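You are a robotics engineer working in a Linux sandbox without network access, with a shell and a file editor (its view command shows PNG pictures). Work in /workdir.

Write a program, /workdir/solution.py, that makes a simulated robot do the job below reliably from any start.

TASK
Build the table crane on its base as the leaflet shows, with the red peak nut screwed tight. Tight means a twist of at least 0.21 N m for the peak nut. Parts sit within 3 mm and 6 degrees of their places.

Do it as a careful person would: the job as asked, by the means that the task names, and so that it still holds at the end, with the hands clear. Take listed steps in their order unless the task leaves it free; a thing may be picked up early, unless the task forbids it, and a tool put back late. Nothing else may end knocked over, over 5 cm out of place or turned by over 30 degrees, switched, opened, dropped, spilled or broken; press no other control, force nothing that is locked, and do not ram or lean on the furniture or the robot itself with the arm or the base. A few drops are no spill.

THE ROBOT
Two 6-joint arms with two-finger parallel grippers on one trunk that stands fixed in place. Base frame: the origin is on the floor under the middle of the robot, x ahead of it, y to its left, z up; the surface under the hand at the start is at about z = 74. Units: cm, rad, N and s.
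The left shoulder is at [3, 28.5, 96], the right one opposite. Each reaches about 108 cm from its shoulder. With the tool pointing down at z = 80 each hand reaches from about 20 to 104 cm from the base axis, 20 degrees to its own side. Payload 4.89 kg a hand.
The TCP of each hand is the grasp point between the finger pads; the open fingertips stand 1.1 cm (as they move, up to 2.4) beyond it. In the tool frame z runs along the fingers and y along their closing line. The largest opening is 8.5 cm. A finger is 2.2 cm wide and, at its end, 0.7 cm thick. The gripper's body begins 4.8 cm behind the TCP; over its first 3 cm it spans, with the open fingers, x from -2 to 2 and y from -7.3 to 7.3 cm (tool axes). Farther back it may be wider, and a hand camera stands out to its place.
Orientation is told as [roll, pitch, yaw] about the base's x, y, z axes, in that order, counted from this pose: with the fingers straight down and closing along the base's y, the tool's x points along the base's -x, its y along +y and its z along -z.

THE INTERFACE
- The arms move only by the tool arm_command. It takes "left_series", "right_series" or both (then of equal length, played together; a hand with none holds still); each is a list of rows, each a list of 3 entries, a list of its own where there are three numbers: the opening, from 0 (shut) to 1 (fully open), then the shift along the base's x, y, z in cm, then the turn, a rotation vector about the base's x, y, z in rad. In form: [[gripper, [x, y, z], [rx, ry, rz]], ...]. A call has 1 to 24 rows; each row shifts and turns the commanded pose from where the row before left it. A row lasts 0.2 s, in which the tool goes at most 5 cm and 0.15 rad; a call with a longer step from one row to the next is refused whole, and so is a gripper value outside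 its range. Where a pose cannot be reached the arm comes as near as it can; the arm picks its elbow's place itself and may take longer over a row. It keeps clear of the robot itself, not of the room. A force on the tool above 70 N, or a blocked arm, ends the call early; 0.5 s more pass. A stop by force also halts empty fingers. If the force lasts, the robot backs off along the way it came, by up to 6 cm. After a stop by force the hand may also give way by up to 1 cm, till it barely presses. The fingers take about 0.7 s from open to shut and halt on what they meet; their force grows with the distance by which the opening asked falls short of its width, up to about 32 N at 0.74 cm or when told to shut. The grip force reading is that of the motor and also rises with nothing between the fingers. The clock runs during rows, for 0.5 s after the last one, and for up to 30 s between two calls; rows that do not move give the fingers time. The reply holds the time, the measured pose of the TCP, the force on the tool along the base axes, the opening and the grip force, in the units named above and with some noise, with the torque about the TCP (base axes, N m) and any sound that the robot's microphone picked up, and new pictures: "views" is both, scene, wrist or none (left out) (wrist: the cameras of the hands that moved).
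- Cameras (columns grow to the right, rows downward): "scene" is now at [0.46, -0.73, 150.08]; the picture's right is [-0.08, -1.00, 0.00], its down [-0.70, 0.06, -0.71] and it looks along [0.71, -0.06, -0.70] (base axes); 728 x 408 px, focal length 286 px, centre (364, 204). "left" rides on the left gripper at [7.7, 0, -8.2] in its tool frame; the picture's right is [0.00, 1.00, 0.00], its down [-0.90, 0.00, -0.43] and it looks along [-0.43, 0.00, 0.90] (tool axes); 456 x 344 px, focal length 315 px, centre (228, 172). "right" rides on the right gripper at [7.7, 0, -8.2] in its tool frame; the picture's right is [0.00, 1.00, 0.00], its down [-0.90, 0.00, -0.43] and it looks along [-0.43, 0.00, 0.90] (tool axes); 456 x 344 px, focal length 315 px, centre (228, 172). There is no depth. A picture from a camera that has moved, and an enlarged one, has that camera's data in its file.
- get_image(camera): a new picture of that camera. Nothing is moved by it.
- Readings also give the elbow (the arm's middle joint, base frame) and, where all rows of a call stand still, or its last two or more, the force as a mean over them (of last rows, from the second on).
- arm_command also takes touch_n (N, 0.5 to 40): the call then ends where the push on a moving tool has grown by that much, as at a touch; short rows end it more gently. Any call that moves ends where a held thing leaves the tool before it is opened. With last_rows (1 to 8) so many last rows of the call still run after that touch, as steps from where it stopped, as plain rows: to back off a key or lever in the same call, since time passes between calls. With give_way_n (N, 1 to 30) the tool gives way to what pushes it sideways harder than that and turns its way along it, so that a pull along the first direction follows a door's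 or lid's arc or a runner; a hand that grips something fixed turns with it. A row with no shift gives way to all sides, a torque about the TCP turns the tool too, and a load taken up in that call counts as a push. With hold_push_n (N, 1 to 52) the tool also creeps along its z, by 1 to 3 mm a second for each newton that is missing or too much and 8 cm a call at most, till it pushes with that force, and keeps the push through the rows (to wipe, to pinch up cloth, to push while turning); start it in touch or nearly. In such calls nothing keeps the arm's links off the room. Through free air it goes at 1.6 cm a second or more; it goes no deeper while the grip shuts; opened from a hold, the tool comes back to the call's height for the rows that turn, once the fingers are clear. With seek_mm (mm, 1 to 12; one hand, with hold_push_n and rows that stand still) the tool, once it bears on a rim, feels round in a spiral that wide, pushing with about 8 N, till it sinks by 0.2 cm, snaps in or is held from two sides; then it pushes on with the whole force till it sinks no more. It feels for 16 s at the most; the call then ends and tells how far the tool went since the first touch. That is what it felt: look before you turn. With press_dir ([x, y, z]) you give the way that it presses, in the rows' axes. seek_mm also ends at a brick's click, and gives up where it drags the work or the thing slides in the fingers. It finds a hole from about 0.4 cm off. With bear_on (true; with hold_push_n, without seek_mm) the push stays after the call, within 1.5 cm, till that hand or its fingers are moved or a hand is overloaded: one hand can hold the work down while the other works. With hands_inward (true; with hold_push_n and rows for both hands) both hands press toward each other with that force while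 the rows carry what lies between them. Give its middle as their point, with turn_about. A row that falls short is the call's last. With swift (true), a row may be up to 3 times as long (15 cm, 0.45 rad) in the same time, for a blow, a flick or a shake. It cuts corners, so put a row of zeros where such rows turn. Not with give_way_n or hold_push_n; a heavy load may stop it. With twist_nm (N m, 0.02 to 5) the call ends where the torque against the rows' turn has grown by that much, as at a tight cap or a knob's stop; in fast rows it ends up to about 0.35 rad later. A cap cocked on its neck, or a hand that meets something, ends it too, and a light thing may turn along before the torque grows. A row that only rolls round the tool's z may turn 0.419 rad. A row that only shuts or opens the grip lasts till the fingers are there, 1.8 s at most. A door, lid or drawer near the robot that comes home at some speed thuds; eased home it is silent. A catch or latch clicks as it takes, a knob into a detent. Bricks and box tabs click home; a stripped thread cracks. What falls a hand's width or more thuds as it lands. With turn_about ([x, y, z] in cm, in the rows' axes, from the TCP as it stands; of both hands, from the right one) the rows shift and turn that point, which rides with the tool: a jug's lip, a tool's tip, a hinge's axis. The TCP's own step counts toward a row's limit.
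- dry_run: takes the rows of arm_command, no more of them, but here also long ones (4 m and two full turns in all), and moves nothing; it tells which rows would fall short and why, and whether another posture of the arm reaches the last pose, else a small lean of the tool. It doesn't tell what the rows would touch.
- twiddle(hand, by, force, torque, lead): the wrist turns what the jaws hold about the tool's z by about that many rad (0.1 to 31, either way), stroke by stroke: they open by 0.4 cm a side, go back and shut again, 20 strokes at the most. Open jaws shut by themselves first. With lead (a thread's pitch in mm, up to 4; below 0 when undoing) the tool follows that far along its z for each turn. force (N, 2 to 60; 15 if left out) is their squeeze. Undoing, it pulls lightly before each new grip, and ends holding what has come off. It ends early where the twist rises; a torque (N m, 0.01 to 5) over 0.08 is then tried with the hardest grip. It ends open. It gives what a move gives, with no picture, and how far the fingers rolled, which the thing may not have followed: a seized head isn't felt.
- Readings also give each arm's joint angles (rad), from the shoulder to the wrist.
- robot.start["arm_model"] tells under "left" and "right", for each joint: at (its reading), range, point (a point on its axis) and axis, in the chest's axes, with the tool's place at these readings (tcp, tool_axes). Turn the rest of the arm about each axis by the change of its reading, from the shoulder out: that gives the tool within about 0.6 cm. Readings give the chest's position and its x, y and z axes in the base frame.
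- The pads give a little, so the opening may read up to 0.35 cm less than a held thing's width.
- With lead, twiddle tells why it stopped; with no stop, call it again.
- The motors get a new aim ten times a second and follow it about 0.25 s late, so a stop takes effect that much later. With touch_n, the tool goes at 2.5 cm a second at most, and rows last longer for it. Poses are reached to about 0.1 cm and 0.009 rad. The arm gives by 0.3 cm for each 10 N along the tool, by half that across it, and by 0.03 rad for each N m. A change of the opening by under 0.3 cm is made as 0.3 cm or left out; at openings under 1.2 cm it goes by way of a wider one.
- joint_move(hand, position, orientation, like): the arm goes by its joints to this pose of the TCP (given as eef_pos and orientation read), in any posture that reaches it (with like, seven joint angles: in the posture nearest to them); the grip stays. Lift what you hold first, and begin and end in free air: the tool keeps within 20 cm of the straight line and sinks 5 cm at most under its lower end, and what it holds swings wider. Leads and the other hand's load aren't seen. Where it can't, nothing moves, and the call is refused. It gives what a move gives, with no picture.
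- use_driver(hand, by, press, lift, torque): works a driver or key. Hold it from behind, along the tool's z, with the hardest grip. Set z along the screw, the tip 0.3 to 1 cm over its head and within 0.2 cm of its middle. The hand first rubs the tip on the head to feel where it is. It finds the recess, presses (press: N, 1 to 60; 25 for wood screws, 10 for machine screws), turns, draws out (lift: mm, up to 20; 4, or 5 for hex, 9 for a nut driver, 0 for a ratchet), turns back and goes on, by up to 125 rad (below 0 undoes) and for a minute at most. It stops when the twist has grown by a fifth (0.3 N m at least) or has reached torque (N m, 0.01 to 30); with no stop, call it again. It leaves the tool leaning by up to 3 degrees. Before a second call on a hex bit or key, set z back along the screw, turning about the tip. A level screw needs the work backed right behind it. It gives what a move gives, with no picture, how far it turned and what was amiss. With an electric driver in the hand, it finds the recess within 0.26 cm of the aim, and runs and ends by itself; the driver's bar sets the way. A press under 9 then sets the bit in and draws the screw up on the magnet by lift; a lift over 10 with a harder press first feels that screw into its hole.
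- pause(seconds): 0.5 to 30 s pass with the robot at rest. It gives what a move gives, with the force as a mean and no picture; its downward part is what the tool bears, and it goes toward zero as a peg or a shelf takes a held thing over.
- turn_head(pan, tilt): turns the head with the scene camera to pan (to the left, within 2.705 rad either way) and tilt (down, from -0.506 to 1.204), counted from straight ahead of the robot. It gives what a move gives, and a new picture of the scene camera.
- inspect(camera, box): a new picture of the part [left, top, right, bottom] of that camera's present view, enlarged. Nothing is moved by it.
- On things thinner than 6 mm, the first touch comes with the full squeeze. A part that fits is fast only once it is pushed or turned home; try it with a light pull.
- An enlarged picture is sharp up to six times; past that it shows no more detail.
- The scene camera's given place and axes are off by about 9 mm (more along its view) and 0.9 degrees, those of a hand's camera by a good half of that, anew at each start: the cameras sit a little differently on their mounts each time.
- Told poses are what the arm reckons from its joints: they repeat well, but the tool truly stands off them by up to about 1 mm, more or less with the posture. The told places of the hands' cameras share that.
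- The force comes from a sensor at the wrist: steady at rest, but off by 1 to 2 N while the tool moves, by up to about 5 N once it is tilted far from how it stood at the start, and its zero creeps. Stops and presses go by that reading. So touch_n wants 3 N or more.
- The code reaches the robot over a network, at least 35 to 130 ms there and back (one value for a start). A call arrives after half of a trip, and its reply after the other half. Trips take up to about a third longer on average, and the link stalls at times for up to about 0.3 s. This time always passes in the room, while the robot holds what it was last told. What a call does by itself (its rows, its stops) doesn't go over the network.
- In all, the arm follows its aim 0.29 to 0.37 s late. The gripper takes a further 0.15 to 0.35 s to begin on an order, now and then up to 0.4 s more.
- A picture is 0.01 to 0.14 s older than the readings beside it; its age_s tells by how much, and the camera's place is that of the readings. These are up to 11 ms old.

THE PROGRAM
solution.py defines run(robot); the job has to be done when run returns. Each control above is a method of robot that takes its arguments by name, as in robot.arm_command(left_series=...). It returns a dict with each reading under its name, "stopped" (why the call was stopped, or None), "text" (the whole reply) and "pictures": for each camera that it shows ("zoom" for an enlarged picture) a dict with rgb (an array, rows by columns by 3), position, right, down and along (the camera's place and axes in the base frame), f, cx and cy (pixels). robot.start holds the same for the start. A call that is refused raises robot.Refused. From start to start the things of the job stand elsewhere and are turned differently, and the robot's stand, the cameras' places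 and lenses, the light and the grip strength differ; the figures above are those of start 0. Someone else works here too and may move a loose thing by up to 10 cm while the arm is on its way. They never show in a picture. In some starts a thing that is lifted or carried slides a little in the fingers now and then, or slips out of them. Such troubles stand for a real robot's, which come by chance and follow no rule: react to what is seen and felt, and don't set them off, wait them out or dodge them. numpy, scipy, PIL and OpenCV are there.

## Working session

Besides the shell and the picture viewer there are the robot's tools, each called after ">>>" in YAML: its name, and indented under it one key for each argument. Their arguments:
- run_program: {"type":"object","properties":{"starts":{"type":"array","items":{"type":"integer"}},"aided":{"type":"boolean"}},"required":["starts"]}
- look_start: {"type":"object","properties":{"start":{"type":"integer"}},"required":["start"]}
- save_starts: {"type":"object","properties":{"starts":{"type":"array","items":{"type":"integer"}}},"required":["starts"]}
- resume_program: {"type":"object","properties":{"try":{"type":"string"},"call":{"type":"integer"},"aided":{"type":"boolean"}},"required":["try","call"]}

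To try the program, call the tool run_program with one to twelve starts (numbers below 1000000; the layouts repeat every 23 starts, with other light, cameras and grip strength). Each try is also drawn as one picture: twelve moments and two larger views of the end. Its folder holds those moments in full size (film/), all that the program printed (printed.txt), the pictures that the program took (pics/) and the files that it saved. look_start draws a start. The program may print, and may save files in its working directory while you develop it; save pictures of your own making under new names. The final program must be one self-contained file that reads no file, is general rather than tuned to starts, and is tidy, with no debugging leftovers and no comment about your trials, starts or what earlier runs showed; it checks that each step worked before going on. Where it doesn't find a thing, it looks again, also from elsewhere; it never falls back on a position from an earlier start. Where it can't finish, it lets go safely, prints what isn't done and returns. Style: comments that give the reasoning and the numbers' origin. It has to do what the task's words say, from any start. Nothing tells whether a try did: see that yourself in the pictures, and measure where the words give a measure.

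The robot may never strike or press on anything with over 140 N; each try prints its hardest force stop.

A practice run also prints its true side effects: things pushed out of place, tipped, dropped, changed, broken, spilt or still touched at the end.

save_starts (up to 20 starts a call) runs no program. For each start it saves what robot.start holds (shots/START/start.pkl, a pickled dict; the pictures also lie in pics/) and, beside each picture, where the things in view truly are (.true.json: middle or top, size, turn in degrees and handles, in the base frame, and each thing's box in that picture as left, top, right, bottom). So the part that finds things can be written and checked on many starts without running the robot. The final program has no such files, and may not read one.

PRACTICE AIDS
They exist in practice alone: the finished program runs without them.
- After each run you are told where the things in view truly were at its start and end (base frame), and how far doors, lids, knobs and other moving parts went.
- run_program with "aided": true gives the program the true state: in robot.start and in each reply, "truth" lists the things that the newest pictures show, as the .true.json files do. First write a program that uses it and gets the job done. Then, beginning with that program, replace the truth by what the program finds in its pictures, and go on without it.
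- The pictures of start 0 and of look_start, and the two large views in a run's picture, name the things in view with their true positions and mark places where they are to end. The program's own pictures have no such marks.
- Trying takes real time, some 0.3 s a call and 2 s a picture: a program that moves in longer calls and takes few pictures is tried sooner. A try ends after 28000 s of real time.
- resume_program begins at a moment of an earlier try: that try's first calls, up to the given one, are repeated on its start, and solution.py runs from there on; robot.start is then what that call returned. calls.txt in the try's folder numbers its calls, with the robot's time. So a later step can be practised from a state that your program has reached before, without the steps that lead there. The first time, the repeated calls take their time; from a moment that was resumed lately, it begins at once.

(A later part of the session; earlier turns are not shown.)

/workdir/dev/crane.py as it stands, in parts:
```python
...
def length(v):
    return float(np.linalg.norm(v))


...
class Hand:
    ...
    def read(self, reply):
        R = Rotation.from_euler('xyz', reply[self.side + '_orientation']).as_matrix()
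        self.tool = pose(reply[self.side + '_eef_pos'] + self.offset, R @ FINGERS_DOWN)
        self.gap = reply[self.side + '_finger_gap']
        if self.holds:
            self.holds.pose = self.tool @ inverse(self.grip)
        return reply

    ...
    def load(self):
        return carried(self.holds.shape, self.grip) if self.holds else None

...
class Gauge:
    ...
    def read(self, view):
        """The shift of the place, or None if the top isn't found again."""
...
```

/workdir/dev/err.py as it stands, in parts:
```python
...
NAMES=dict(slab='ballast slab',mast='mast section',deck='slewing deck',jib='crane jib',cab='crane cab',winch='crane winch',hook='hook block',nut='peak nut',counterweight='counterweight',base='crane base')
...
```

View /workdir/runs/027_start60/film.png

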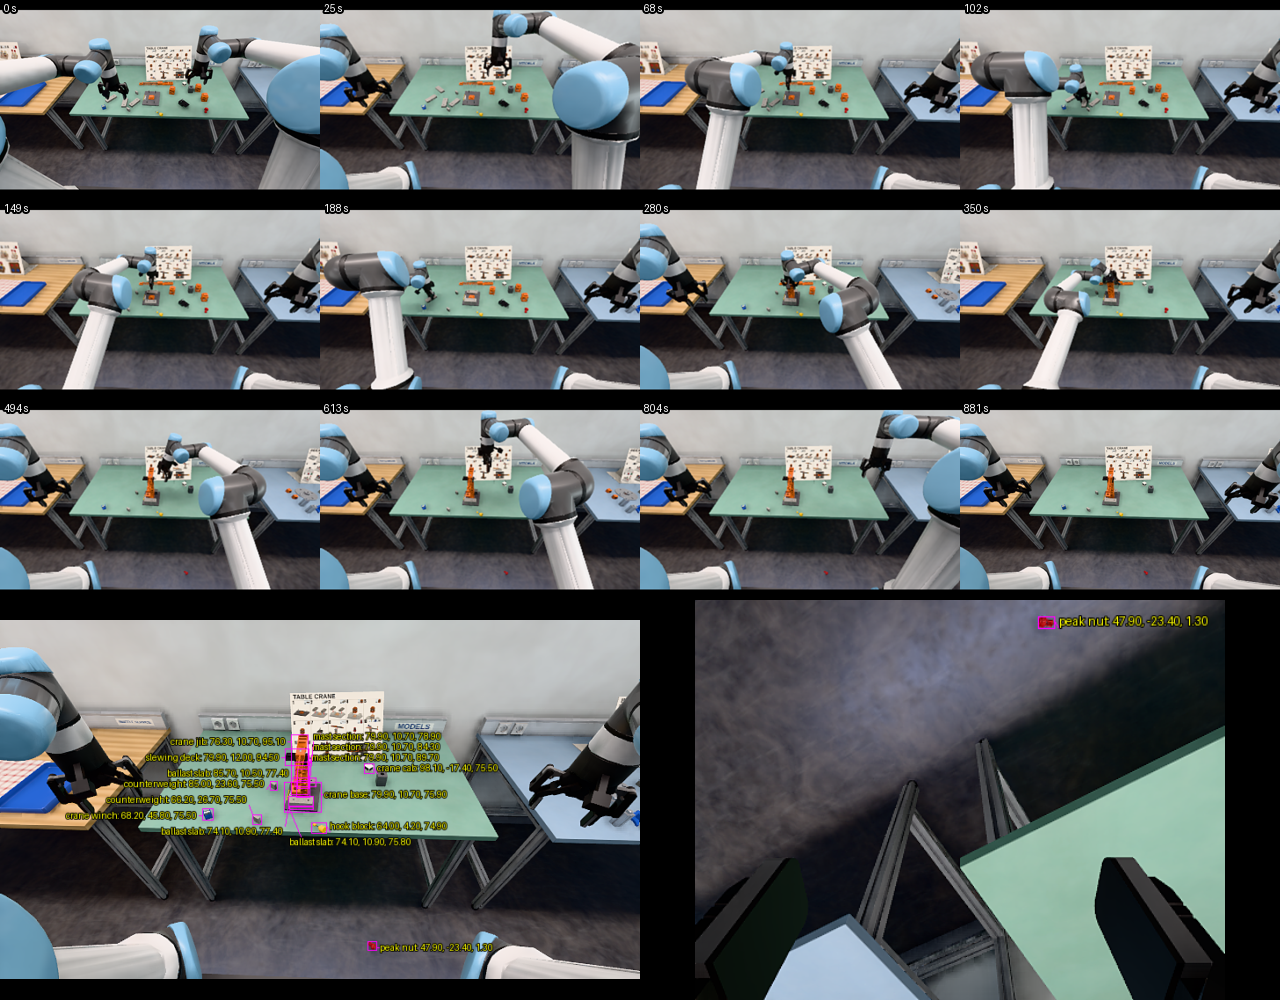

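```bash
cd /workdir && cat > dev/drops.py <<'E'
"""Development only: where slipped parts ended."""
from err import *
import glob,os
for d in sorted(glob.glob('/workdir/runs/0[0-9][0-9]_*')):
    if not os.path.exists(d+'/rec.pkl') or not os.path.exists(d+'/notes.txt') or 'left the fingers' not in open(d+'/notes.txt').read(): continue
    run=d.split('/')[-1]+'/'
    try: L=[x for x in rec.load(run)[1:] if x[0]!='note']
    except Exception as e: print(run,e); continue
    for line in open(d+'/notes.txt'):
        if 'left the fingers' not in line: continue
        n=int(line.split()[0]); part=line.split(' the ')[1].split()[0]
        name,k,r,tag=L[n-1]
        if not r.get('truth'): continue
        side='left' if 'left_series' in k else 'right'; p=np.array(r[side+'_eef_pos'])
        def where(r,ref):
            c=[x for x in r.get('truth') or [] if x['name']==NAMES[part]]
            return min(c,key=lambda x:length((x['centre']-ref)[:2])) if c else None
        j=n-2
        while j>0 and not (L[j][0]=='arm_command' and len(L[j][1].get(side+'_series',[]))==1 and L[j][1][side+'_series'][0][0]==0): j-=1
        p0=np.array(L[j][2][side+'_eef_pos'])
        a=where(r,p); ends=[where(x[2],np.array(a['centre']) if a else p) for x in L[n:n+8] if x[2].get('truth')]; ends=[e for e in ends if e]
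        b=ends[-1] if ends else a
        if b: print(run,n,'%-6s'%part[:6],'pick',p0.round(),'stop',p.round(),'then',a and a['centre'],'end',b['centre'],'tilt',b['tilt'],'from stop %.0f'%length((b['centre']-p)[:2]),'t %.1f'%(r['t']-L[j][2]['t']))
E
python dev/drops.py 2>&1 | cut -c1-200
```

```text
014_start0/ 328 hook   pick [100. -28.  79.] stop [100. -28.  83.] then [100.7, -27.7, 75.5] end [100.7, -27.7, 75.5] tilt 67 from stop 1 t 1.3
Traceback (most recent call last):
  File "/workdir/dev/drops.py", line 11, in <module>
    n=int(line.split()[0]); part=line.split(' the ')[1].split()[0]
ValueError: invalid literal for int() with base 10: 'Step'
```

```bash
cd /workdir && grep -n "^def find_way" -B2 -A75 src/*.py | cut -d- -f3- | cut -c1-160; grep -n "def go(" -A32 src/i_watch.py; grep -n "^def row_poses" -A22 src/e_hand.py; grep -n "^LIFT" src/*.py
```

```text
src/f_plan.py:35:def find_way(world, arm, A, B, gap, things, load=None):
    """Legs of a short, free way from A to B, or None.  If it can, it passes above any loose part, as one may have been moved."""
    return way_above(world, arm, A, B, gap, things, load, LOOSE_HEIGHT) or way_above(world, arm, A, B, gap, things, load, 0)


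def way_above(world, arm, A, B, gap, things, load, height):
    ends = np.array([A, B])
    end_room = world.hand_room(arm, ends, gap, things, load)
    end_spare = min(arm.spare(ends).min(), LEAST_SPARE) - .05
    rolls = arm.rolls(ends)
    # If it can be helped, a part isn't carried over the table's front edge, where it would be lost if it slipped.
    least_x = min(*ends[:, 0, 3], *world.spots[:, 0]) - 2 if height and load is not None else 0
    known = {}

    def free(P, Q):
        key = P.tobytes() + Q.tobytes()
        if key not in known:
            leg = arm_line(arm, P, Q)
            known[key] = None
            if arm.spare(leg).min() > end_spare and leg[:, 0, 3].min() > least_x:
                # Near its ends a way can't have more room than they have.
                away = np.linalg.norm(leg[:, None, :3, 3] - ends[:, :3, 3], axis=2)
                needed = np.minimum(WAY_ROOM, (np.minimum(end_room - .1, .6) + .07 * away).min(1))
                floor = np.clip(1.5 * (np.linalg.norm(leg[:, None, :2, 3] - ends[:, :2, 3], axis=2).min(1) - 5), 0, height)
                if all((world.hand_room(arm, leg[k], gap, things, load, floor[k]) >= needed[k]).all()
                       for k in (slice(2, None, 5), slice(None))):
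                    known[key] = leg
        return known[key]

    def corner(k, d, tilt=1.):
        """End k shifted by d, with that share of its tilt, and drawn in toward the shoulder as far as the reach demands."""
        p = ends[k, :3, 3] + d - np.arange(0, 25, 1.5)[:, None] * unit((ends[k, :3, 3] - arm.root) * [1, 1, 0])
        tools = arm.tools(p, np.tile(unit(ends[k, :3, 2] * [tilt, tilt, 1]), (len(p), 1)), np.full(len(p), rolls[k]))
        return tools[np.argmax(arm.spare(tools) > LEAST_SPARE + .3)]

    def ways():
        yield [A, B]
        low = min(A[2, 3], B[2, 3])
        levels = world.table + np.array([7, 10, 13, 17, 22, 28, 34, 40, 47])
        for z in levels[levels > low + 1]:
            above = [corner(k, (z - T[2, 3]) * UP) if z > T[2, 3] + .5 else T for k, T in enumerate(ends)]
            yield from ([A, above[0], B], [A, above[1], B], [A, *above, B])
        # A hand that is tilted far may have to be righted before it can swing round.
        for z in levels[levels > low + 4][::2]:
            above = [corner(k, max(z - T[2, 3], 0) * UP) for k, T in enumerate(ends)]
            righted = [corner(k, max(z - T[2, 3], 0) * UP, .4) for k, T in enumerate(ends)]
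            yield [A, above[0], *righted, above[1], B]
        # Out from under the jib, or round the tower: corners drawn by lot.
        lots = np.random.default_rng(0)
        exits = [[corner(k, d) for d in lots.uniform([-16, -16, 0], [8, 16, 14], (40, 3))] for k in (0, 1)]
        exits = [[T] + [Q for Q in drawn if free(*[(T, Q), (Q, T)][k]) is not None][:6]
                 for k, (T, drawn) in enumerate(zip(ends, exits))]
        for P, Q, z in itertools.product(*exits, levels[[3, 6, 8]]):
            above = [corner(k, T[:3, 3] - ends[k, :3, 3] + max(z - T[2, 3], 0) * UP) for k, T in enumerate((P, Q))]
            yield [A, P, *above, Q, B]

    for stops in ways():
        pairs = [(P, Q) for P, Q in zip(stops, stops[1:]) if sum(apart(P, Q)) > 1e-3] or [(A, B)]
        if all(free(P, Q) is not None for P, Q in pairs):
            return [free(P, Q) for P, Q in pairs]
    return None


def stance_costs(world, arm, shape, T, grips, things, rise, rolls=(0,), shut_cost=.6, seating=False):
    """For each grip on a part at T: the cost of the best tool pose (inf if there is none), and that pose.

    The hand has to be free to rise that far from it.  A roll tips the hand about its x axis for more reach;
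    the part then rights itself between the closing pads.  shut_cost is paid where the way straight up is barred.
    For seating a part, the fingers need room also while they are closed on it: their tips then stand out farther.
    """
    tips = [pose([0, 0, fingertip(g.width) - .5]) for g in grips]
    rolled = np.array([[g.tool @ tip @ pose([0, 0, -g.width / 2 * abs(a)], turn([a, 0, 0])) @ inverse(tip)
                        for a in rolls] for g, tip in zip(grips, tips)])
    tools = (T @ shape.alike[None, :, None] @ rolled[:, None]).reshape(-1, 4, 4)
    count = len(shape.alike) * len(rolls)
    roll = np.abs(np.resize(rolls, len(tools)))
15:    def go(self, hand, T, gap=None, lift=0.):
16-        """Moves a hand to T on a free way, which begins straight up by lift.  The other hand goes to its rest first."""
17-        for other in self.hands:
18-            if other is not hand and apart(other.tool, other.rest)[0] > 3:
19-                self.travel(other, other.rest)
20-        # The fingers open on the way, if they have room for that from its start.
21-        if gap and self.world.hand_room(hand.arm, hand.tool[None], gap, self.world.things)[0] > .5:
22-            hand.opening = gap / FULL_GAP
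23-        self.travel(hand, T, lift)
24-        if gap and hand.opening != gap / FULL_GAP:
25-            hand.set_gap(gap)
26-
27-    def travel(self, hand, T, lift=0.):
28-        world, things, load = self.world, self.world.others(hand.holds), hand.load
29-        # A part that is taken off a pin or out of a hole has to come up all the way first.
30-        while hand.holds and 0 < lift < 6 and world.room(apply(shifted(hand.tool, lift * UP), load[:, :3])[None], load[:, 3], things)[0] < 0:
31-            lift += 1
32-        start = shifted(hand.tool, lift * UP) if hand.holds else backed(hand.tool, lift)
33-        legs = find_way(world, hand.arm, start, T, max(hand.gap, hand.opening * FULL_GAP), things, load)
34-        if legs is None:
35-            raise Trouble('the %s hand has no free way' % hand.side)
36-        self.active = hand
37-        stopped = hand.follow([line(hand.tool, start)] * (lift > 0) + legs)
38-        if stopped or apart(hand.tool, T)[0] > 1:
39-            raise Trouble('the %s hand was held up on its way: %s' % (hand.side, stopped))
40-
41-    def outlooks(self, hand, point, distance):
42-        """The free tool poses from which a hand's camera sees a point at a distance."""
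43-        world, arm = self.world, hand.arm
44-        leans = [(0, 0)] + list(itertools.product(np.array([15, 30, 45]) * DEG, np.arange(8) * 45 * DEG))
45-        leans = [(math.sin(t) * math.cos(a), math.sin(t) * math.sin(a), -math.cos(t)) for t, a in leans]
46-        z, rolls = np.repeat(leans, 13, 0), np.tile(np.linspace(-2.7, 2.7, 13), len(leans))
47-        tools = arm.tools(point - 10 * z, z, rolls)
15:def row_poses(leg, slow=1.):
16-    """Picks the rows' ends from finely spaced poses.  The first and last row are short: the arm lags and would cut corners."""
17-    turns = np.linalg.norm(turn_vector(leg[1:, :3, :3] @ np.swapaxes(leg[:-1, :3, :3], 1, 2)), axis=1)
18-    shifts = np.linalg.norm(np.diff(leg[:, :3, 3], axis=0), axis=1)
19-    clock = np.r_[0, np.cumsum(np.maximum(shifts / ROW_CM, turns / ROW_RAD) * slow + 1e-9)]
20-    if clock[-1] < .35:
21-        return leg[-1:]
22-    shares = np.r_[.35, np.ones(max(0, math.ceil(clock[-1] - .7))), .35]
23-    poses = []
24-    for at in np.interp(np.cumsum(shares) / shares.sum() * clock[-1], clock, np.arange(len(leg))):
25-        i = min(int(at), len(leg) - 2)
26-        A, B, t = leg[i], leg[i + 1], at - i
27-        poses.append(pose(A[:3, 3] * (1 - t) + B[:3, 3] * t, turn(t * turn_vector(B[:3, :3] @ A[:3, :3].T)) @ A[:3, :3]))
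28-    return np.array(poses)
29-
30-
31-class Hand:
32-    def __init__(self, robot, side):
33-        self.robot, self.side = robot, side
34-        self.arm = Arm(robot.start, side)
35-        # Where it waits: beside its shoulder, high up, out of the other arm's way.
36-        self.rest = self.arm.tools(np.array([[42, 48 if side == 'left' else -48, 108.]]), -UP[None], np.zeros(1))[0]
37-        self.opening = 1.
src/f_plan.py:8:LIFT = 2.5              # height above a grip or a place at which a way begins or ends
```

```bash
cd /workdir && sed -i "s/if 'left the fingers' not in line: continue/if 'left the fingers' not in line or not line.split()[0].isdigit(): continue/" dev/drops.py && sed -i "s/        name,k,r,tag=L\[n-1\]/        if n>len(L): continue\n        name,k,r,tag=L[n-1]/" dev/drops.py && python dev/drops.py 2>&1 | cut -c1-200; grep -h "left the fingers" runs/02[34]_*/printed.txt | sort | uniq -c
```

```text
014_start0/ 328 hook   pick [100. -28.  79.] stop [100. -28.  83.] then [100.7, -27.7, 75.5] end [100.7, -27.7, 75.5] tilt 67 from stop 1 t 1.3
014_start1/ 41 slab   pick [ 67. -20.  77.] stop [ 83. -12.  82.] then [77.2, -15.1, 75.8] end [77.2, -15.1, 75.8] tilt 12 from stop 7 t 2.8
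014_start1/ 234 slab   pick [ 67. -22.  77.] stop [ 72. -19.  84.] then [67.1, -22.0, 74.8] end [73.6, -20.3, 74.8] tilt 0 from stop 2 t 2.2
014_start1/ 436 slab   pick [67. 12. 77.] stop [68. 10. 87.] then [65.7, 13.0, 74.8] end [65.7, 13.0, 74.8] tilt 0 from stop 3 t 1.8
014_start10/ 49 slab   pick [69.  2. 77.] stop [80.  8. 82.] then [77.8, 6.9, 75.6] end [77.8, 6.9, 75.6] tilt 31 from stop 3 t 2.7
014_start19/ 81 slab   pick [78. 39. 77.] stop [78. 36. 87.] then [81.3, 39.2, 74.8] end [81.3, 39.2, 74.8] tilt 0 from stop 5 t 2.2
014_start19/ 91 slab   pick [81. 39. 77.] stop [79. 10. 84.] then [79.4, 16.4, 74.8] end [79.4, 16.3, 74.8] tilt 0 from stop 6 t 3.7
017_start1/ 69 slab   pick [74. 13. 77.] stop [74. 12. 84.] then [73.7, 12.7, 74.8] end [73.7, 12.7, 74.8] tilt 0 from stop 0 t 1.7
017_start10/ 316 nut    pick [ 74. -13.  77.] stop [ 74. -12.  79.] then [74.6, -20.7, 75.3] end [86.3, -20.9, 75.3] tilt 100 from stop 15 t 1.8
017_start10/ 458 counte pick [71. 36. 78.] stop [ 82.  22. 108.] then [80.2, 28.0, 74.6] end [80.2, 28.0, 74.6] tilt 90 from stop 7 t 3.8
020_start15/ 54 slab   pick [78. 23. 77.] stop [78. 11. 82.] then [78.9, 17.9, 74.8] end [78.9, 17.9, 74.8] tilt 0 from stop 7 t 2.1
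020_start16/ 40 slab   pick [73. 28. 77.] stop [80.  7. 87.] then [78.4, 13.9, 74.8] end [78.4, 13.9, 74.8] tilt 0 from stop 7 t 3.5
020_start16/ 63 slab   pick [77. 42. 77.] stop [77. 42. 86.] then [77.1, 41.7, 74.8] end [77.1, 41.7, 74.8] tilt 0 from stop 0 t 1.5
020_start16/ 73 slab   pick [77. 42. 77.] stop [74. 23. 87.] then [74.8, 27.0, 74.8] end [74.8, 27.0, 74.8] tilt 0 from stop 4 t 3.7
020_start9/ 166 jib    pick [85. 44. 77.] stop [85. 44. 98.] then [87.0, 43.1, 75.1] end [87.0, 43.2, 75.1] tilt 180 from stop 2 t 2.1
020_start9/ 216 nut    pick [ 99. -20.  77.] stop [ 92. -25.  87.] then [94.6, -12.4, 75.3] end [94.5, -12.2, 75.3] tilt 100 from stop 13 t 2.6
022_start27/ 151 deck   pick [ 76. -27.  77.] stop [ 76. -27. 100.] then [75.9, -30.6, 76.9] end [74.6, -31.0, 76.7] tilt 0 from stop 4 t 2.5
022_start33/ 298 cab    pick [ 73. -26.  77.] stop [ 72. -24.  95.] then [78.2, -16.8, 75.5] end [78.0, -16.8, 75.5] tilt 180 from stop 10 t 2.0
022_start41/ 332 counte pick [79. 16. 78.] stop [77.  4. 98.] then [78.0, 8.8, 75.5] end [78.0, 8.8, 75.5] tilt 0 from stop 5 t 3.2
026_start48/ 144 deck   pick [ 82. -15.  77.] stop [ 82. -15. 101.] then [87.1, -18.6, 75.7] end [87.1, -18.6, 75.7] tilt 123 from stop 6 t 2.5
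026_start48/ 177 deck   pick [ 67. -20.  78.] stop [ 68. -20.  81.] then [67.3, -20.6, 75.9] end [66.2, -18.4, 75.9] tilt 118 from stop 2 t 1.7
026_start48/ 249 nut    pick [ 67. -36.  77.] stop [ 73. -22.  93.] then [71.2, -26.3, 76.2] end [72.4, -23.6, 75.3] tilt 100 from stop 1 t 3.0
026_start50/ 68 slab   pick [83. 15. 77.] stop [72. -4. 80.] then [72.1, -3.9, 75.8] end [72.1, -3.9, 75.8] tilt 0 from stop 0 t 13.3
026_start50/ 169 deck   pick [ 76. -27.  77.] stop [ 76. -27.  95.] then [75.4, -28.1, 76.7] end [75.4, -28.1, 76.8] tilt 0 from stop 1 t 2.1
026_start52/ 166 nut    pick [87.  4. 77.] stop [87.  5. 87.] then [81.0, -6.0, 75.3] end [79.9, -5.7, 75.3] tilt 100 from stop 13 t 2.1
027_start55/ 86 slab   pick [86. -1. 77.] stop [86. -1. 81.] then [86.3, -0.7, 74.8] end [86.3, -0.7, 74.8] tilt 0 from stop 1 t 1.6
027_start55/ 166 jib    pick [96.  6. 77.] stop [95.  6. 96.] then [95.4, 1.1, 75.1] end [95.4, 1.1, 75.1] tilt 0 from stop 5 t 2.2
027_start60/ 82 slab   pick [78. 43. 77.] stop [78. 43. 86.] then [78.1, 43.2, 74.8] end [78.1, 43.3, 74.8] tilt 0 from stop 0 t 1.7
027_start60/ 192 nut    pick [ 67. -30.  77.] stop [ 69. -25.  80.] then [63.5, -19.5, 75.3] end [47.9, -23.4, 1.3] tilt 100 from stop 21 t 2.3
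      1 Step 10: the nut has left the fingers.
      1 Step 11: the winch has left the fingers.
      1 Step 3: the slab has left the fingers.
      2 Step 4: the slab has left the fingers.
      1 Step 7: the mast has left the fingers.
      1 Step 9: the jib has left the fingers.
```

```bash
cd /workdir && sed -n 1,34p src/f_plan.py; sed -n 113,330p src/f_plan.py
```

```text
# ------------------------------------------------------------------ planning

MOST_TILT = 62 * DEG    # beyond this the wrist comes down to the table
LEAST_SPARE = .5        # stretch kept in hand, as the elbow is slow near straight
WAY_ROOM = 1.3          # room kept on the way between places
LOOSE_HEIGHT = 6.6      # the tallest loose part
CARRY = 3.              # what one more carry costs, as against a poor grip or a tilted hand
LIFT = 2.5              # height above a grip or a place at which a way begins or ends


def tilts(tools):
    return np.arccos(np.clip(-tools[..., 2, 2], -1, 1))


def level_pads(shape, tools, roll=0.):
    """Whether the pads close about level.  A round part would roll away from others; one with flat sides may lie askew."""
    return np.abs(tools[:, 2, 1]) < (.14 if shape.round else .72) + roll


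def backed(tools, distance):
    """Open hands drawn back from a part: straight up, or along the pads where these are more than 15 degrees askew."""
    y = tools[..., :3, 1]
    return shifted(tools, distance * unit(UP - y * y[..., 2:] * (np.abs(y[..., 2:]) > .27)))


def arm_line(arm, A, B):
    """Poses from A to B with the last joint turning evenly, so that it never meets its end stop."""
    roll = arm.rolls(np.array([A, B]))
    angle = abs(roll[1] - roll[0]) + 1.2 * length(A[:3, 2] - B[:3, 2])
    t = np.linspace(0, 1, int(max(apart(A, B)[0] / 1.2, angle / .07)) + 2)
    mixed = np.multiply.outer(1 - t, A) + np.multiply.outer(t, B)
    return arm.tools(mixed[:, :3, 3], unit(mixed[:, :3, 2]), roll[0] * (1 - t) + roll[1] * t)


    high = [t for t in things if t.middle[2] > world.table + LOOSE_HEIGHT]
    for gap in {g.open for g in grips}:
        i = np.flatnonzero(ok & np.repeat([g.open == gap for g in grips], count))
        spare = np.minimum(arm.spare(tools[i]), arm.spare(shifted(tools[i], rise * UP)))
        i, spare = i[spare > LEAST_SPARE], spare[spare > LEAST_SPARE]
        room = np.full(len(i), np.inf)
        for up, closed in [(0, 0), (rise / 2, 0), (rise, 0)] + [(0, 2 * SLACK)] * seating:
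            if len(i):
                room = np.minimum(room, world.hand_room(arm, backed(tools[i], up), gap - closed, things))
                i, spare, room = i[room > .15], spare[room > .15], room[room > .15]
        if len(i):
            shut = np.min([world.hand_room(arm, shifted(tools[i], up * UP), gap, high) for up in (7, 12, 17, 22)], 0) < .8
            cost[i] = (.8 * tilts(tools[i]) ** 2 + 8 * roll[i] + .6 * np.maximum(0, 1 - room / .6) + np.where(shut, shut_cost, 0)
                       + .4 * np.maximum(0, 1 - spare / 2.5) + .03 * arm.rolls(tools[i]) ** 2
                       + .5 * world.blocks_view(shifted(tools[i], rise * UP), high))
    cost, tools = cost.reshape(len(grips), count), tools.reshape(len(grips), count, 4, 4)
    best = cost.argmin(1)
    return cost.min(1), tools[np.arange(len(grips)), best]


def cheapest(options):
    return min(cost.min() for cost, _ in options.values())


class Move:
    """One carry: a hand takes a part with a grip at pick and lets go of it at place; if final, that is on the crane.

    A move without a place is a rough pinch, after which the part is set down as well as may be.
    """

    def __init__(self, cost, hand, thing, grip, pick, place, final):
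        self.cost, self.hand, self.thing, self.grip = cost, hand, thing, grip
        self.pick, self.place, self.final = pick, place, final


class Planner:
    def __init__(self, world, hands):
        self.world, self.hands = world, hands
        self.cleared = {}    # for each part, where it lay when it was last found to stay within reach
        self.failed = []     # tool poses at which something went wrong

    def next_move(self):
        """The next carry: one that tidies up or makes room for later steps if that is needed, else one that serves this step."""
        world, number, step = self.world, len(self.world.crane), self.world.step
        for thing in world.loose():
            thing.vague |= sum(length(tool[:3, 3] - thing.middle) < 3 for tool in self.failed) > 2
        for thing in world.awkward():
            move = None if thing.vague else self.put_aside(thing)
            move = move or self.pinch(thing) or self.make_room(thing)
            if move:
                return move
        # The base can be taken by its spigot until the first mast, part 5, covers that.
        move = number in (1, 5) and self.bring_base() or step.name in ('mast', 'deck', 'jib') and self.rescue()
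        if move:
            return move
        places = self.places(number, world.things)
        picks = {thing: self.picks(thing, world.others(thing)) for thing in world.loose(step.name)}
        moves = [move for thing in picks for move in self.direct(thing, picks[thing], places)]
        for move in sorted(moves, key=lambda move: move.cost)[:6]:
            if self.passable(move, picks[move.thing], step.depth + 1):
                return move
        # Either the place is hemmed in, or the parts lie badly.
        least = cheapest(self.places(number, world.others(*world.loose())))
        if np.isinf(least):
            raise Stuck("no hand reaches the %s's place" % step.name)
        if cheapest(places) > least + 1:
            thing = min(world.loose(), key=lambda t: length(t.middle - world.place[:3, 3]) - t.shape.radius)
            move = self.put_aside(thing) or self.pinch(thing)
            if move:
                return move
        for thing in picks:
            move = self.detour(thing, picks[thing], places) or self.make_room(thing) or self.pinch(thing)
            if move:
                return move
        raise Stuck(('no hand can take the %s to its place' if picks else 'the %s is nowhere to be seen') % step.name)

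    def passable(self, move, picks, rise):
        """Whether there are ways to the part and on to its place.  If there is none to it, that pick is struck off."""
        world, hand, shape, above = self.world, move.hand, move.thing.shape, backed(move.pick, LIFT)
        if not find_way(world, hand.arm, hand.rest, above, move.grip.open, world.things):
            costs, tools = picks[hand]
            costs[np.abs(tools - move.pick)[:, :3, :3].max((1, 2)) < .1] = np.inf
            return False
        return bool(find_way(world, hand.arm, above, shifted(move.place, rise * UP), move.grip.width,
                             world.others(move.thing), carried(shape, move.grip.tool)))

    def places(self, number, things, crane=None):
        """Options to put in the part with this number.  The wrist turns the nut, so that has to be held from straight above."""
        step, part = self.world.steps[number - 1], (crane or self.world.foreseen())[number]
        return self.options(part.shape, part.pose, things, step.depth + 1, .01 if step.name == 'nut' else math.pi, seating=True)

    def put_aside(self, thing):
        """A move to a spot where a part can be had when its turn comes."""
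        world, number = self.world, last_turn(thing.shape)
        ahead = world.foreseen()[len(world.crane):number]
        places = self.places(number, world.others(*world.loose()) + ahead)
        return self.detour(thing, self.picks(thing, world.others(thing)), places, ahead)

    def rescue(self):
        """A move for a part that the growing crane would shut in."""
        world = self.world
        for thing in world.loose():
            number = last_turn(thing.shape)
            if number > len(world.crane) and length(thing.middle - self.cleared.get(thing, 0)) > .5:
                gone = [t for t in world.loose() if last_turn(t.shape) < number]
                then = world.others(thing, *gone) + world.foreseen()[len(world.crane):number]
                self.cleared[thing] = thing.middle
                # A grip that only just works may not work by then; at a cost of 1.3 the hand is tilted by about 50 degrees.
                now = cheapest(self.picks(thing, world.others(thing, *gone)))
                fair = self.within_reach(thing, then, max(1.3, now + .5))
                move = None if fair else self.put_aside(thing) or self.make_room(thing)
                if move:
                    del self.cleared[thing]
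                    return move
        return None

    def within_reach(self, thing, things, limit=np.inf):
        """Whether a hand can take a part, at less than that cost, and bring it out."""
        for hand, (cost, tools) in self.picks(thing, things).items():
            for k in np.argsort(cost)[:2]:
                grip = thing.shape.grips[k]
                if cost[k] < limit and find_way(self.world, hand.arm, shifted(tools[k], LIFT * UP), hand.rest, grip.width,
                                              things, carried(thing.shape, grip.tool)):
                    return True
        return False

    def make_room(self, thing):
        """A move that takes a neighbour away, if neighbours are what keeps the hands off a part."""
        world = self.world
        gaps = {t: world.part_room(thing, [t]) + length(t.middle - thing.middle) / 5 for t in world.loose() if t is not thing}
        near = sorted((t for t in gaps if gaps[t] < 6), key=gaps.get)
        if self.within_reach(thing, world.others(thing)) or not self.within_reach(thing, world.others(thing, *near)):
            return None
        alone = [t for t in near if self.within_reach(thing, world.others(thing, t))]
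        return next(filter(None, map(self.put_aside, alone + near)), None)

    def bring_base(self):
        """A move that slides the base, as little as may be, to where the hands reach all of the crane."""
        world = self.world
        base = world.crane[0]
        fixed = world.others(*world.crane, *world.loose())

        def serves(T, margin):
            """The hands need some reach to spare, to look at the parts from above their places."""
            crane = world.foreseen(shifted(T, [margin, 0, 0]))
            return all(cheapest(self.places(n, fixed + crane[:n], crane)) < 1.1 for n in (10, 13, 15, 14, 11, 12))

        def in_the_way(shift):
            path = [Thing(base.shape, shifted(base.pose, t * shift)) for t in np.linspace(0, 1, int(length(shift)) + 2)[1:]]
            return [t for t in world.others(*world.crane) if world.part_room(t, path) < min(.8, world.part_room(t, [base]) - .05)]

        if serves(base.pose, 1.5):
            return None
        shifts = grid(np.arange(-19.5, 1, 1.5), np.arange(-15, 16, 1.5), (0,))
        # Putting a part out of the way counts as much as 4 cm more of sliding.
        blocks = [in_the_way(shift) for shift in shifts]
        for k in np.argsort([length(shift) + 4 * len(things) for shift, things in zip(shifts, blocks)]):
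            T = shifted(base.pose, shifts[k])
            if not set(blocks[k]) & set(fixed) and serves(T, 2.5) and serves(T, 1.5):
                if blocks[k]:
                    move = self.put_aside(blocks[k][0])
                else:
                    things = world.others(base)
                    picks = self.picks(base, things)
                    hand = min(picks, key=lambda h: picks[h][0].min())
                    best = picks[hand][0].argmin()
                    pick = picks[hand][1][best]
                    move = Move(0, hand, base, base.shape.grips[best], pick, shifted(pick, shifts[k]), False)
                if move and np.isfinite(move.cost):
                    return move
        return None

    def options(self, shape, T, things, rise=LIFT, pitch=math.pi, **more):
        """For each hand, the cost of every grip on a part at T, and the tool poses."""
        ks = [k for k, g in enumerate(shape.grips) if g.pitch <= pitch]
        found = {}
        for hand in self.hands:
            cost, tools = np.full(len(shape.grips), np.inf), np.zeros((len(shape.grips), 4, 4))
            cost[ks], tools[ks] = stance_costs(self.world, hand.arm, shape, T, [shape.grips[k] for k in ks], things, rise, **more)
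            found[hand] = (cost + self.penalties(tools), tools)
        return found

    def picks(self, thing, things):
        """Options to take a part where it is, with rolled hands if no level hand does well."""
        found = self.options(thing.shape, thing.pose, things)
        if cheapest(found) > .8:
            found = self.options(thing.shape, thing.pose, things, rolls=np.arange(-15, 16, 5) * DEG)
        own = np.array([g.cost for g in thing.shape.grips])
        return {hand: (cost + own, tools) for hand, (cost, tools) in found.items()}

    def direct(self, thing, picks, places):
        """Moves that take a part to its place with one grip, the best first."""
        moves = []
        for hand in self.hands:
            cost = picks[hand][0] + places[hand][0]
            moves += [Move(cost[k], hand, thing, thing.shape.grips[k], picks[hand][1][k], places[hand][1][k], True)
                      for k in np.argsort(cost)[:4] if np.isfinite(cost[k])]
        return sorted(moves, key=lambda move: move.cost)

    def free_spots(self, thing, things, count=14):
        """Well spaced spots on the table, those with much room and near the part first."""
        points = np.c_[self.world.spots, np.full(len(self.world.spots), self.world.table)]
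        room = np.full(len(points), 9. + thing.shape.radius)
        for other in things:
            room = np.minimum(room, np.linalg.norm(points[:, None, :2] - other.balls[0][:, ::3, :2], axis=2).min(1))
        merit = room - .08 * np.linalg.norm(points - thing.middle, axis=1) - .15 * np.maximum(points[:, 0] - 74, 0)
        spots = []
        while len(spots) < count and merit.max() > -np.inf:
            spots.append(points[merit.argmax()])
            merit[np.linalg.norm(points - spots[-1], axis=1) < 6] = -np.inf
        return spots

    def detour(self, thing, picks, places, ahead=()):
        """A move that sets a part down where, or as, it is fewer carries from its place.

        ahead: parts of the crane that will stand by then.
        """
        shape, world = thing.shape, self.world
```

```bash
cd /workdir && grep -n "^def table_inset" -A22 src/*.py | cut -d- -f3-; grep -n "^CELLS" src/*.py; grep -n "def hand_room" -A28 src/d_world.py; grep -n "def room" -A22 src/d_world.py; grep -n "spots" src/*.py | cut -c1-170; grep -n "class World" -A16 src/d_world.py
```

```text
src/h_search.py:187:def table_inset(sights, z):
    """For each cell, how far it lies inside the outline of the table's green; negative outside."""
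    green = cv2.erode((vote(sights, 'table', z) > .6).view(np.uint8), np.ones((5, 5), np.uint8))
    top = np.zeros_like(green)
    if green.any():
        cv2.fillConvexPoly(top, cv2.convexHull(cv2.findNonZero(green)), 1)
    # Along with the specks, the erosion took 1 cm off the outline.
    return 1 + .5 * (cv2.distanceTransform(top, cv2.DIST_L2, 5) - cv2.distanceTransform(1 - top, cv2.DIST_L2, 5))


def patches(shape, sights, floor, area):
    """Middles of the patches of a part's colour that no known thing explains, the strongest first."""
    width = min(.25 * shape.radius, 1.5)
    votes = vote(sights, shape.colour, floor + 1.2) * area
    # Taking off a wider mean leaves little of a patch that is far larger than the part.
    votes = cv2.GaussianBlur(votes, (0, 0), width / .5) - cv2.GaussianBlur(votes, (0, 0), (width + shape.radius) / .5)
    while votes.max() > .27:
        peak = CELLS[np.unravel_index(votes.argmax(), votes.shape)]
        near = np.linalg.norm(CELLS - peak, axis=2) < shape.radius
        # The mean of the joined cells is nearer to the part's middle than the peak is.
        labels = cv2.connectedComponents(((votes > .4 * votes.max()) & near).view(np.uint8))[1]
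        joined = labels == labels.flat[votes.argmax()]
        yield CELLS[joined].mean(0)
src/h_search.py:14:CELLS = np.dstack(np.meshgrid(np.arange(35, 125, .5), np.arange(-80, 80, .5), indexing='ij'))
164:    def hand_room(self, arm, tools, gap, things, load=None, floor=0.):
165-        """The least room round the arm and its load (balls in the tool frame) for each tool pose."""
166-        if len(tools) > 200:
167-            return np.concatenate([self.hand_room(arm, tools[k:k + 200], gap, things, load, np.resize(floor, len(tools))[k:k + 200])
168-                                   for k in range(0, len(tools), 200)])
169-        # The farther from the pads, the less exact the model; the balls grow by that doubt.
170-        balls = [pad_balls(gap), gripper_balls(gap) + [0, 0, 0, .25]]
171-        balls = np.vstack(balls if load is None else balls + [load])
172-        centres, radii = arm.balls(tools)
173-        points = np.concatenate([apply(tools, balls[:, :3]), centres], 1)
174-        return self.room(points, np.r_[balls[:, 3], radii + .7], things, floor)
175-
176-    def blocks_view(self, tools, things):
177-        """For each tool pose, whether something stands between the hand's camera and the pads."""
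178-        sight_line = np.linspace(CAMERA, [2, 0, 0], 9)
179-        return self.room(apply(tools, sight_line), np.full(9, .3), things) < .5
180-
181-
182-def carried(shape, tool_in_part):
183-    """The balls of a held part, in the tool frame."""
184-    return np.c_[apply(inverse(tool_in_part), shape.balls[:, :3]), shape.balls[:, 3]]
185-
186-
148:    def room(self, points, radii, things, floor=0.):
149-        """For each set of balls (sets x balls x 3), its least distance, up to 3 cm, from the things and from a floor over the table."""
150-        # The table's height is known best of all, so room above it counts double.
151-        room = np.minimum(2 * (points[..., 2] - radii - self.table - np.reshape(floor, (-1, 1))) - .15, 3)
152-        for thing in things:
153-            near = np.linalg.norm(points - thing.middle, axis=-1) < thing.shape.radius + radii + 3
154-            if near.any():
155-                prisms = thing.shape.prisms
156-                local = apply(inverse(thing.pose), points[near])[:, None] - prisms[:, :3]
157-                distance = prism_distance(local, prisms[:, 3:6], prisms[:, 6]).min(1)
158-                room[near] = np.minimum(room[near], distance - np.broadcast_to(radii, near.shape)[near])
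159-        return room.min(-1)
160-
161-    def part_room(self, thing, things):
162-        return self.room(*thing.balls, things, -9)[0]
163-
164-    def hand_room(self, arm, tools, gap, things, load=None, floor=0.):
165-        """The least room round the arm and its load (balls in the tool frame) for each tool pose."""
166-        if len(tools) > 200:
167-            return np.concatenate([self.hand_room(arm, tools[k:k + 200], gap, things, load, np.resize(floor, len(tools))[k:k + 200])
168-                                   for k in range(0, len(tools), 200)])
169-        # The farther from the pads, the less exact the model; the balls grow by that doubt.
170-        balls = [pad_balls(gap), gripper_balls(gap) + [0, 0, 0, .25]]
src/c_body.py:57:        spots = middle + grid(*[[0] if k == axis else spread(half[k] - .05, .12) for k in range(3)])
src/c_body.py:75:                local = apply(inverse(tool), spots)
src/d_world.py:73:        self.spots = np.zeros((0, 2))    # places on the table where a part may be set down
src/f_plan.py:46:    least_x = min(*ends[:, 0, 3], *world.spots[:, 0]) - 2 if height and load is not None else 0
src/f_plan.py:312:    def free_spots(self, thing, things, count=14):
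src/f_plan.py:313:        """Well spaced spots on the table, those with much room and near the part first."""
src/f_plan.py:314:        points = np.c_[self.world.spots, np.full(len(self.world.spots), self.world.table)]
src/f_plan.py:319:        spots = []
src/f_plan.py:320:        while len(spots) < count and merit.max() > -np.inf:
src/f_plan.py:321:            spots.append(points[merit.argmax()])
src/f_plan.py:322:            merit[np.linalg.norm(points - spots[-1], axis=1) < 6] = -np.inf
src/f_plan.py:323:        return spots
src/f_plan.py:341:        spots = self.free_spots(thing, then)
src/f_plan.py:344:            for rank, spot in enumerate(spots):
src/f_plan.py:384:        falls, spots = np.maximum(falls, 0), self.free_spots(thing, things, 8)
src/f_plan.py:385:        for k, spot in itertools.product(np.argsort(costs + 1.5 * falls)[:12], spots):
src/g_view.py:181:        self.spots, self.blur = self.pixels, 1.
src/g_view.py:194:        self.spots = self.pixels + self.offsets[:, None] * self.normals
src/g_view.py:205:        return ((self.view.project(apply(T, self.points))[0] - self.spots) * self.normals).sum(1) / self.blur
src/i_watch.py:75:        tools = tools[(hand.arm.spare(tools) > LEAST_SPARE) & (tools[:, 0, 3] >= min(hand.tool[0, 3], world.spots[:, 0].min()))
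src/i_watch.py:156:        world.spots = CELLS[::4, ::4][inner[::4, ::4]]
src/i_watch.py:357:        spots = [(spot, floor) for floor, cells in [(world.table, self.open_table(shape, sights))] + list(self.floors())
src/i_watch.py:359:        for spot, floor in sorted(spots, key=lambda pair: length(pair[0] - point[:2]))[:5]:
src/j_build.py:201:            world.spots = world.spots[np.linalg.norm(world.spots - thing.middle[:2], axis=1) > 8]
66:class World:
67-    def __init__(self, table):
68-        self.table = table
69-        self.kit = make_kit()
70-        self.things = []
71-        self.crane = []                  # the base and the parts built on it, in order
72-        self.steps = STEPS
73-        self.spots = np.zeros((0, 2))    # places on the table where a part may be set down
74-
75-    def begin(self, base):
76-        """Starts the crane.  Of the two counterweights, the one farther from the robot goes in first: the fingers then lean away from it."""
77-        self.crane = [base]
78-        self.steps = STEPS if base.pose[0, 0] > 0 else STEPS[:-2] + STEPS[:-3:-1]
79-
80-    def all(self, name):
81-        return [t for t in self.things if t.shape.name == name]
82-
```

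```bash
cd /workdir && sed -n 326,410p src/f_plan.py; sed -n 62,90p src/i_watch.py; grep -n "table_inset" src/*.py; grep -n "^ROW_CM\|^ROW_RAD" src/*.py; ./x.sh <<'E'
from vt import *
import snap,glob
for run in sorted(glob.glob('/workdir/runs/02[67]_*')):
    S=snap.load(run.split('/')[-1]+'/'); s=S[sorted(S)[0]]
    w=s['world'] if isinstance(s,dict) and 'world' in s else s
    sp=w['spots'] if isinstance(w,dict) else getattr(w,'spots',None)
    print(run[-11:],None if sp is None else (sp.min(0),sp.max(0)))
E
cat dev/snap.py
```

```text
        """A move that sets a part down where, or as, it is fewer carries from its place.

        ahead: parts of the crane that will stand by then.
        """
        shape, world = thing.shape, self.world
        own = np.array([g.cost for g in shape.grips])
        levels = np.array([rest_costs(shape, k) for k in range(len(shape.rests))])
        # What is still to pay once the part is held with a grip: its place, or another rest and so on.
        onward = {hand: places[hand][0] + own for hand in self.hands}
        for _ in shape.rests:
            from_rest = (levels + np.minimum(*onward.values())).min(1)
            by_table = (levels + from_rest[:, None]).min(0) + own + CARRY
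            onward = {hand: np.minimum(cost, by_table) for hand, cost in onward.items()}
        now, then = world.others(thing), world.others(thing) + list(ahead)
        ideals = (levels + np.minimum(*(cost for cost, _ in picks.values()))).min(1) + from_rest
        spots = self.free_spots(thing, then)
        best = None
        for r in np.argsort(ideals):
            for rank, spot in enumerate(spots):
                if np.isinf(ideals[r]) or best and best.cost < ideals[r] + .15 * rank:
                    break
                for yaw in np.arange(0, 360, 30) * DEG:
                    T = lying(shape, shape.rests[r], yaw, spot)
                    if world.part_room(Thing(shape, T), then) < 1.5:
                        continue
                    cost, hand, k, tool = self.best_stance(shape, T, now, levels[r], {h: picks[h][0] for h in picks})
                    if np.isfinite(cost) and not (best and cost + from_rest[r] > best.cost):
                        cost += self.best_stance(shape, T, then, levels[r], onward, shut_cost=5)[0] + .05 * rank
                        move = Move(cost, hand, thing, shape.grips[k], picks[hand][1][k], tool, False)
                        if cost < (best.cost if best else np.inf) and self.passable(move, picks, LIFT):
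                            best = move
        return best

    def pinch(self, thing):
        """A move that takes a part anyhow, when none of its own grips leads anywhere."""
        world, grips = self.world, list_pinches(thing)
        for k in range(0, min(len(grips), 1500), 150):
            moves = []
            for hand in self.hands:
                costs, tools = stance_costs(world, hand.arm, thing.shape, thing.pose, grips[k:k + 150], world.things, LIFT)
                moves += [Move(cost + grip.cost, hand, thing, grip, tool, None, False)
                          for cost, grip, tool in zip(costs + self.penalties(tools), grips[k:], tools) if np.isfinite(cost)]
            for move in sorted(moves, key=lambda move: move.cost)[:12]:
                # Should the part slip out, the pads mustn't shut on something else.
                arm, gaps = move.hand.arm, np.arange(0, move.grip.width, 1.5)
                if (all(world.hand_room(arm, move.pick[None], gap, world.others(thing))[0] > -.3 for gap in gaps)
                        and find_way(world, arm, move.hand.rest, backed(move.pick, LIFT), move.grip.open, world.things)):
                    return move
        return None

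    def way_down(self, hand):
        """The tool pose at which a hand sets down what it holds: in a rest, as near to one as the hand can turn it, or as it was."""
        world, thing, things = self.world, hand.holds, self.world.others(hand.holds)
        shape, gap = thing.shape, hand.width + 2 * SLACK
        costs, downs = release_costs(shape, hand.grip[:3, :3])
        # Where the fingers stand out beyond the part, it has to fall the last bit.
        balls = np.vstack([pad_balls(gap), gripper_balls(gap) + [0, 0, 0, .25]])
        falls = (apply(hand.grip, balls[:, :3]) @ downs.T + balls[:, 3:]).max(0) + .25 - (shape.corners @ downs.T).max(0)
        falls, spots = np.maximum(falls, 0), self.free_spots(thing, things, 8)
        for k, spot in itertools.product(np.argsort(costs + 1.5 * falls)[:12], spots):
            poses = lying(shape, shape.lowered(downs[k]), np.arange(0, 360, 30) * DEG, spot + falls[k] * UP)
            tools = poses[[world.part_room(Thing(shape, T), things) > 2 for T in poses]] @ hand.grip
            tools = tools[hand.arm.spare(shifted(tools, 2 * LIFT * UP)) > 2] if len(tools) else tools
            for tool in sorted(tools, key=lambda T: apart(T, hand.tool)[1]):
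                if (world.hand_room(hand.arm, shifted(tool, np.outer([0, LIFT, 9], UP)), gap, things).min() > .15
                        and find_way(world, hand.arm, shifted(hand.tool, LIFT * UP), shifted(tool, LIFT * UP), hand.gap, things, hand.load)):
                    return tool
        return hand.origin

    def penalties(self, tools):
        """Tool poses at which something went wrong before are tried again only if nothing else is nearly as good."""
        return sum((np.abs(tools - tool)[:, :3] < [.3, .3, .3, 1.5]).all((1, 2)) for tool in self.failed)

    def best_stance(self, shape, T, things, least, dues, **more):
        """Tries the most promising grips on a part at T.  Gives cost (with its dues), hand, grip number and tool pose."""
        best = (np.inf, None, None, None)
        for hand in self.hands:
            promise = least + dues[hand]
            ks = [k for k in np.argsort(promise)[:6] if np.isfinite(promise[k])]
            if ks:
                cost, tools = stance_costs(self.world, hand.arm, shape, T, [shape.grips[k] for k in ks], things, LIFT, **more)
                cost += dues[hand][ks]
                if cost.min() < best[0]:
                    best = (cost.min(), hand, ks[cost.argmin()], tools[cost.argmin()])
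        return best

    def look_along(self, hand, point, axis):
        """A close view of a point within about 45 degrees of a level axis, with as small a turn of the hand as will do."""
        tools = self.outlooks(hand, point, 20)
        if not len(tools):
            return []
        self.go(hand, max(tools, key=lambda T: min(abs(unit((T @ hand.mount)[:3, 3] - point) @ axis), .7) - .15 * apart(T, hand.tool)[1]), FULL_GAP)
        return [hand.look()]

    def backdrop(self, hand):
        """A tool pose near the present one, from which the least is seen behind the held part."""
        world, things = self.world, self.world.others(hand.holds)
        tools = shifted(hand.tool, grid((0, -8, 8), (0, -8, 8), (4, 9)))
        tools = tools[(hand.arm.spare(tools) > LEAST_SPARE) & (tools[:, 0, 3] >= min(hand.tool[0, 3], world.spots[:, 0].min()))
                      & (world.hand_room(hand.arm, tools, hand.gap, things, hand.load) > WAY_ROOM)]
        # The line of sight past the part, which widens as the part's outline does.
        far = np.arange(1.3, 4, .1)
        behind = CAMERA + np.outer(far, apply(inverse(hand.grip), hand.holds.shape.middle[None])[0] - CAMERA)
        return max(tools, key=lambda T: world.room(apply(T, behind)[None], 1.5 * far, things, -99)[0] - .1 * apart(T, hand.tool)[0],
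                   default=shifted(hand.tool, LIFT * UP))

    def survey(self, hand, yaw=0.):
        """Views of a hand's half of the table."""
        views = []
        for x, y, z, tilt in SURVEY:
            at = [x, y if hand.side == 'left' else -y, self.world.table + z]
            T = pose(at, turn([0, tilt, 0]) @ turn(yaw * UP) @ FINGERS_DOWN)
            if self.world.hand_room(hand.arm, T[None], FULL_GAP, self.world.things)[0] > 2:
                self.go(hand, T, FULL_GAP)
src/h_search.py:187:def table_inset(sights, z):
src/i_watch.py:155:        inner = (table_inset(self.sights(views), world.table) > 9) & (np.abs(CELLS - [70, 0]) < [21, 45]).all(2)
src/i_watch.py:314:        area = table_inset(sights, world.table) > (-2.5 if shape.colour in ('orange', 'red', 'yellow', 'blue') else .5)
src/e_hand.py:3:ROW_CM, ROW_RAD = 4.6, .138    # a little under what a row may do
"""Development only: the builder's state as plain data."""
import sys; sys.path.insert(0,'/workdir/dev')
import pickle,glob,numpy as np,crane as C
def take(b):
    w=b.world; th=w.things; ix=lambda t:th.index(t) if t in th else None
    return dict(swapped=w.steps is not C.STEPS,things=[(t.shape.name,t.pose.copy(),t.resting) for t in th],vague=[t.vague for t in th],crane=[ix(t) for t in w.crane],spots=w.spots,table=w.table,
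      hands=[dict({k:getattr(h,k) for k in('mount','offset','opening','white','grip','width','origin','tool','gap')},holds=ix(h.holds)) for h in b.hands],
      active=b.hands.index(b.watcher.active),cleared=[(ix(t),p) for t,p in b.planner.cleared.items() if t in th],failed=list(b.planner.failed),
      own={k:v for k,v in vars(b).items() if k in('tight','aim','unsure_at','crane_unsure')})
def restore(b,s):
    w=b.world; w.things=th=[C.Thing(w.kit[n],T,r) for n,T,r in s['things']]; w.crane=[th[i] for i in s['crane']]; w.spots=s['spots']; w.table=s['table']
    if s.get('swapped'): w.steps=C.STEPS[:-2]+C.STEPS[:-3:-1]
    for t,v in zip(th,s.get('vague',())): t.vague=v
    for h,d in zip(b.hands,s['hands']):
        for k,v in d.items(): setattr(h,k,v)
        h.holds=None if d['holds'] is None else th[d['holds']]
    b.watcher.active=b.hands[s['active']]; b.planner.cleared={th[i]:p for i,p in s['cleared']}; b.planner.failed=list(s['failed'])
    for k,v in s['own'].items(): setattr(b,k,v)
def load(run):
    d=sorted(glob.glob(f'/workdir/runs/{run}*'))[0]; f=open(d+'/snaps.pkl','rb'); out={}
    while True:
        try: n,s=pickle.load(f); out.setdefault(n,s)
        except EOFError: return out
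def start(run): return pickle.load(open(sorted(glob.glob(f'/workdir/runs/{run}*'))[0]+'/rec.pkl','rb'))[2]
if __name__=='__main__':
    import replay
    run=sys.argv[1]; r=replay.Fake(run,int(sys.argv[2])); f=open(f'/workdir/runs/{run}/snaps.pkl','wb'); work=C.Builder.work
    def w(b): pickle.dump((r.n,take(b)),f); f.flush(); return work(b)
    C.Builder.work=w
    try: C.Builder(r).build()
    except replay.End as e: print(run,e,r.n)Traceback (most recent call last):
  File "/workdir/dev/scratch_11722.py", line 4, in <module>
    S=snap.load(run.split('/')[-1]+'/'); s=S[sorted(S)[0]]
  File "/workdir/dev/snap.py", line 20, in load
    d=sorted(glob.glob(f'/workdir/runs/{run}*'))[0]; f=open(d+'/snaps.pkl','rb'); out={}
                                                       ~~~~^^^^^^^^^^^^^^^^^^^^^
NotADirectoryError: [Errno 20] Not a directory: '/workdir/runs/026_start46/calls.txt/snaps.pkl'
```

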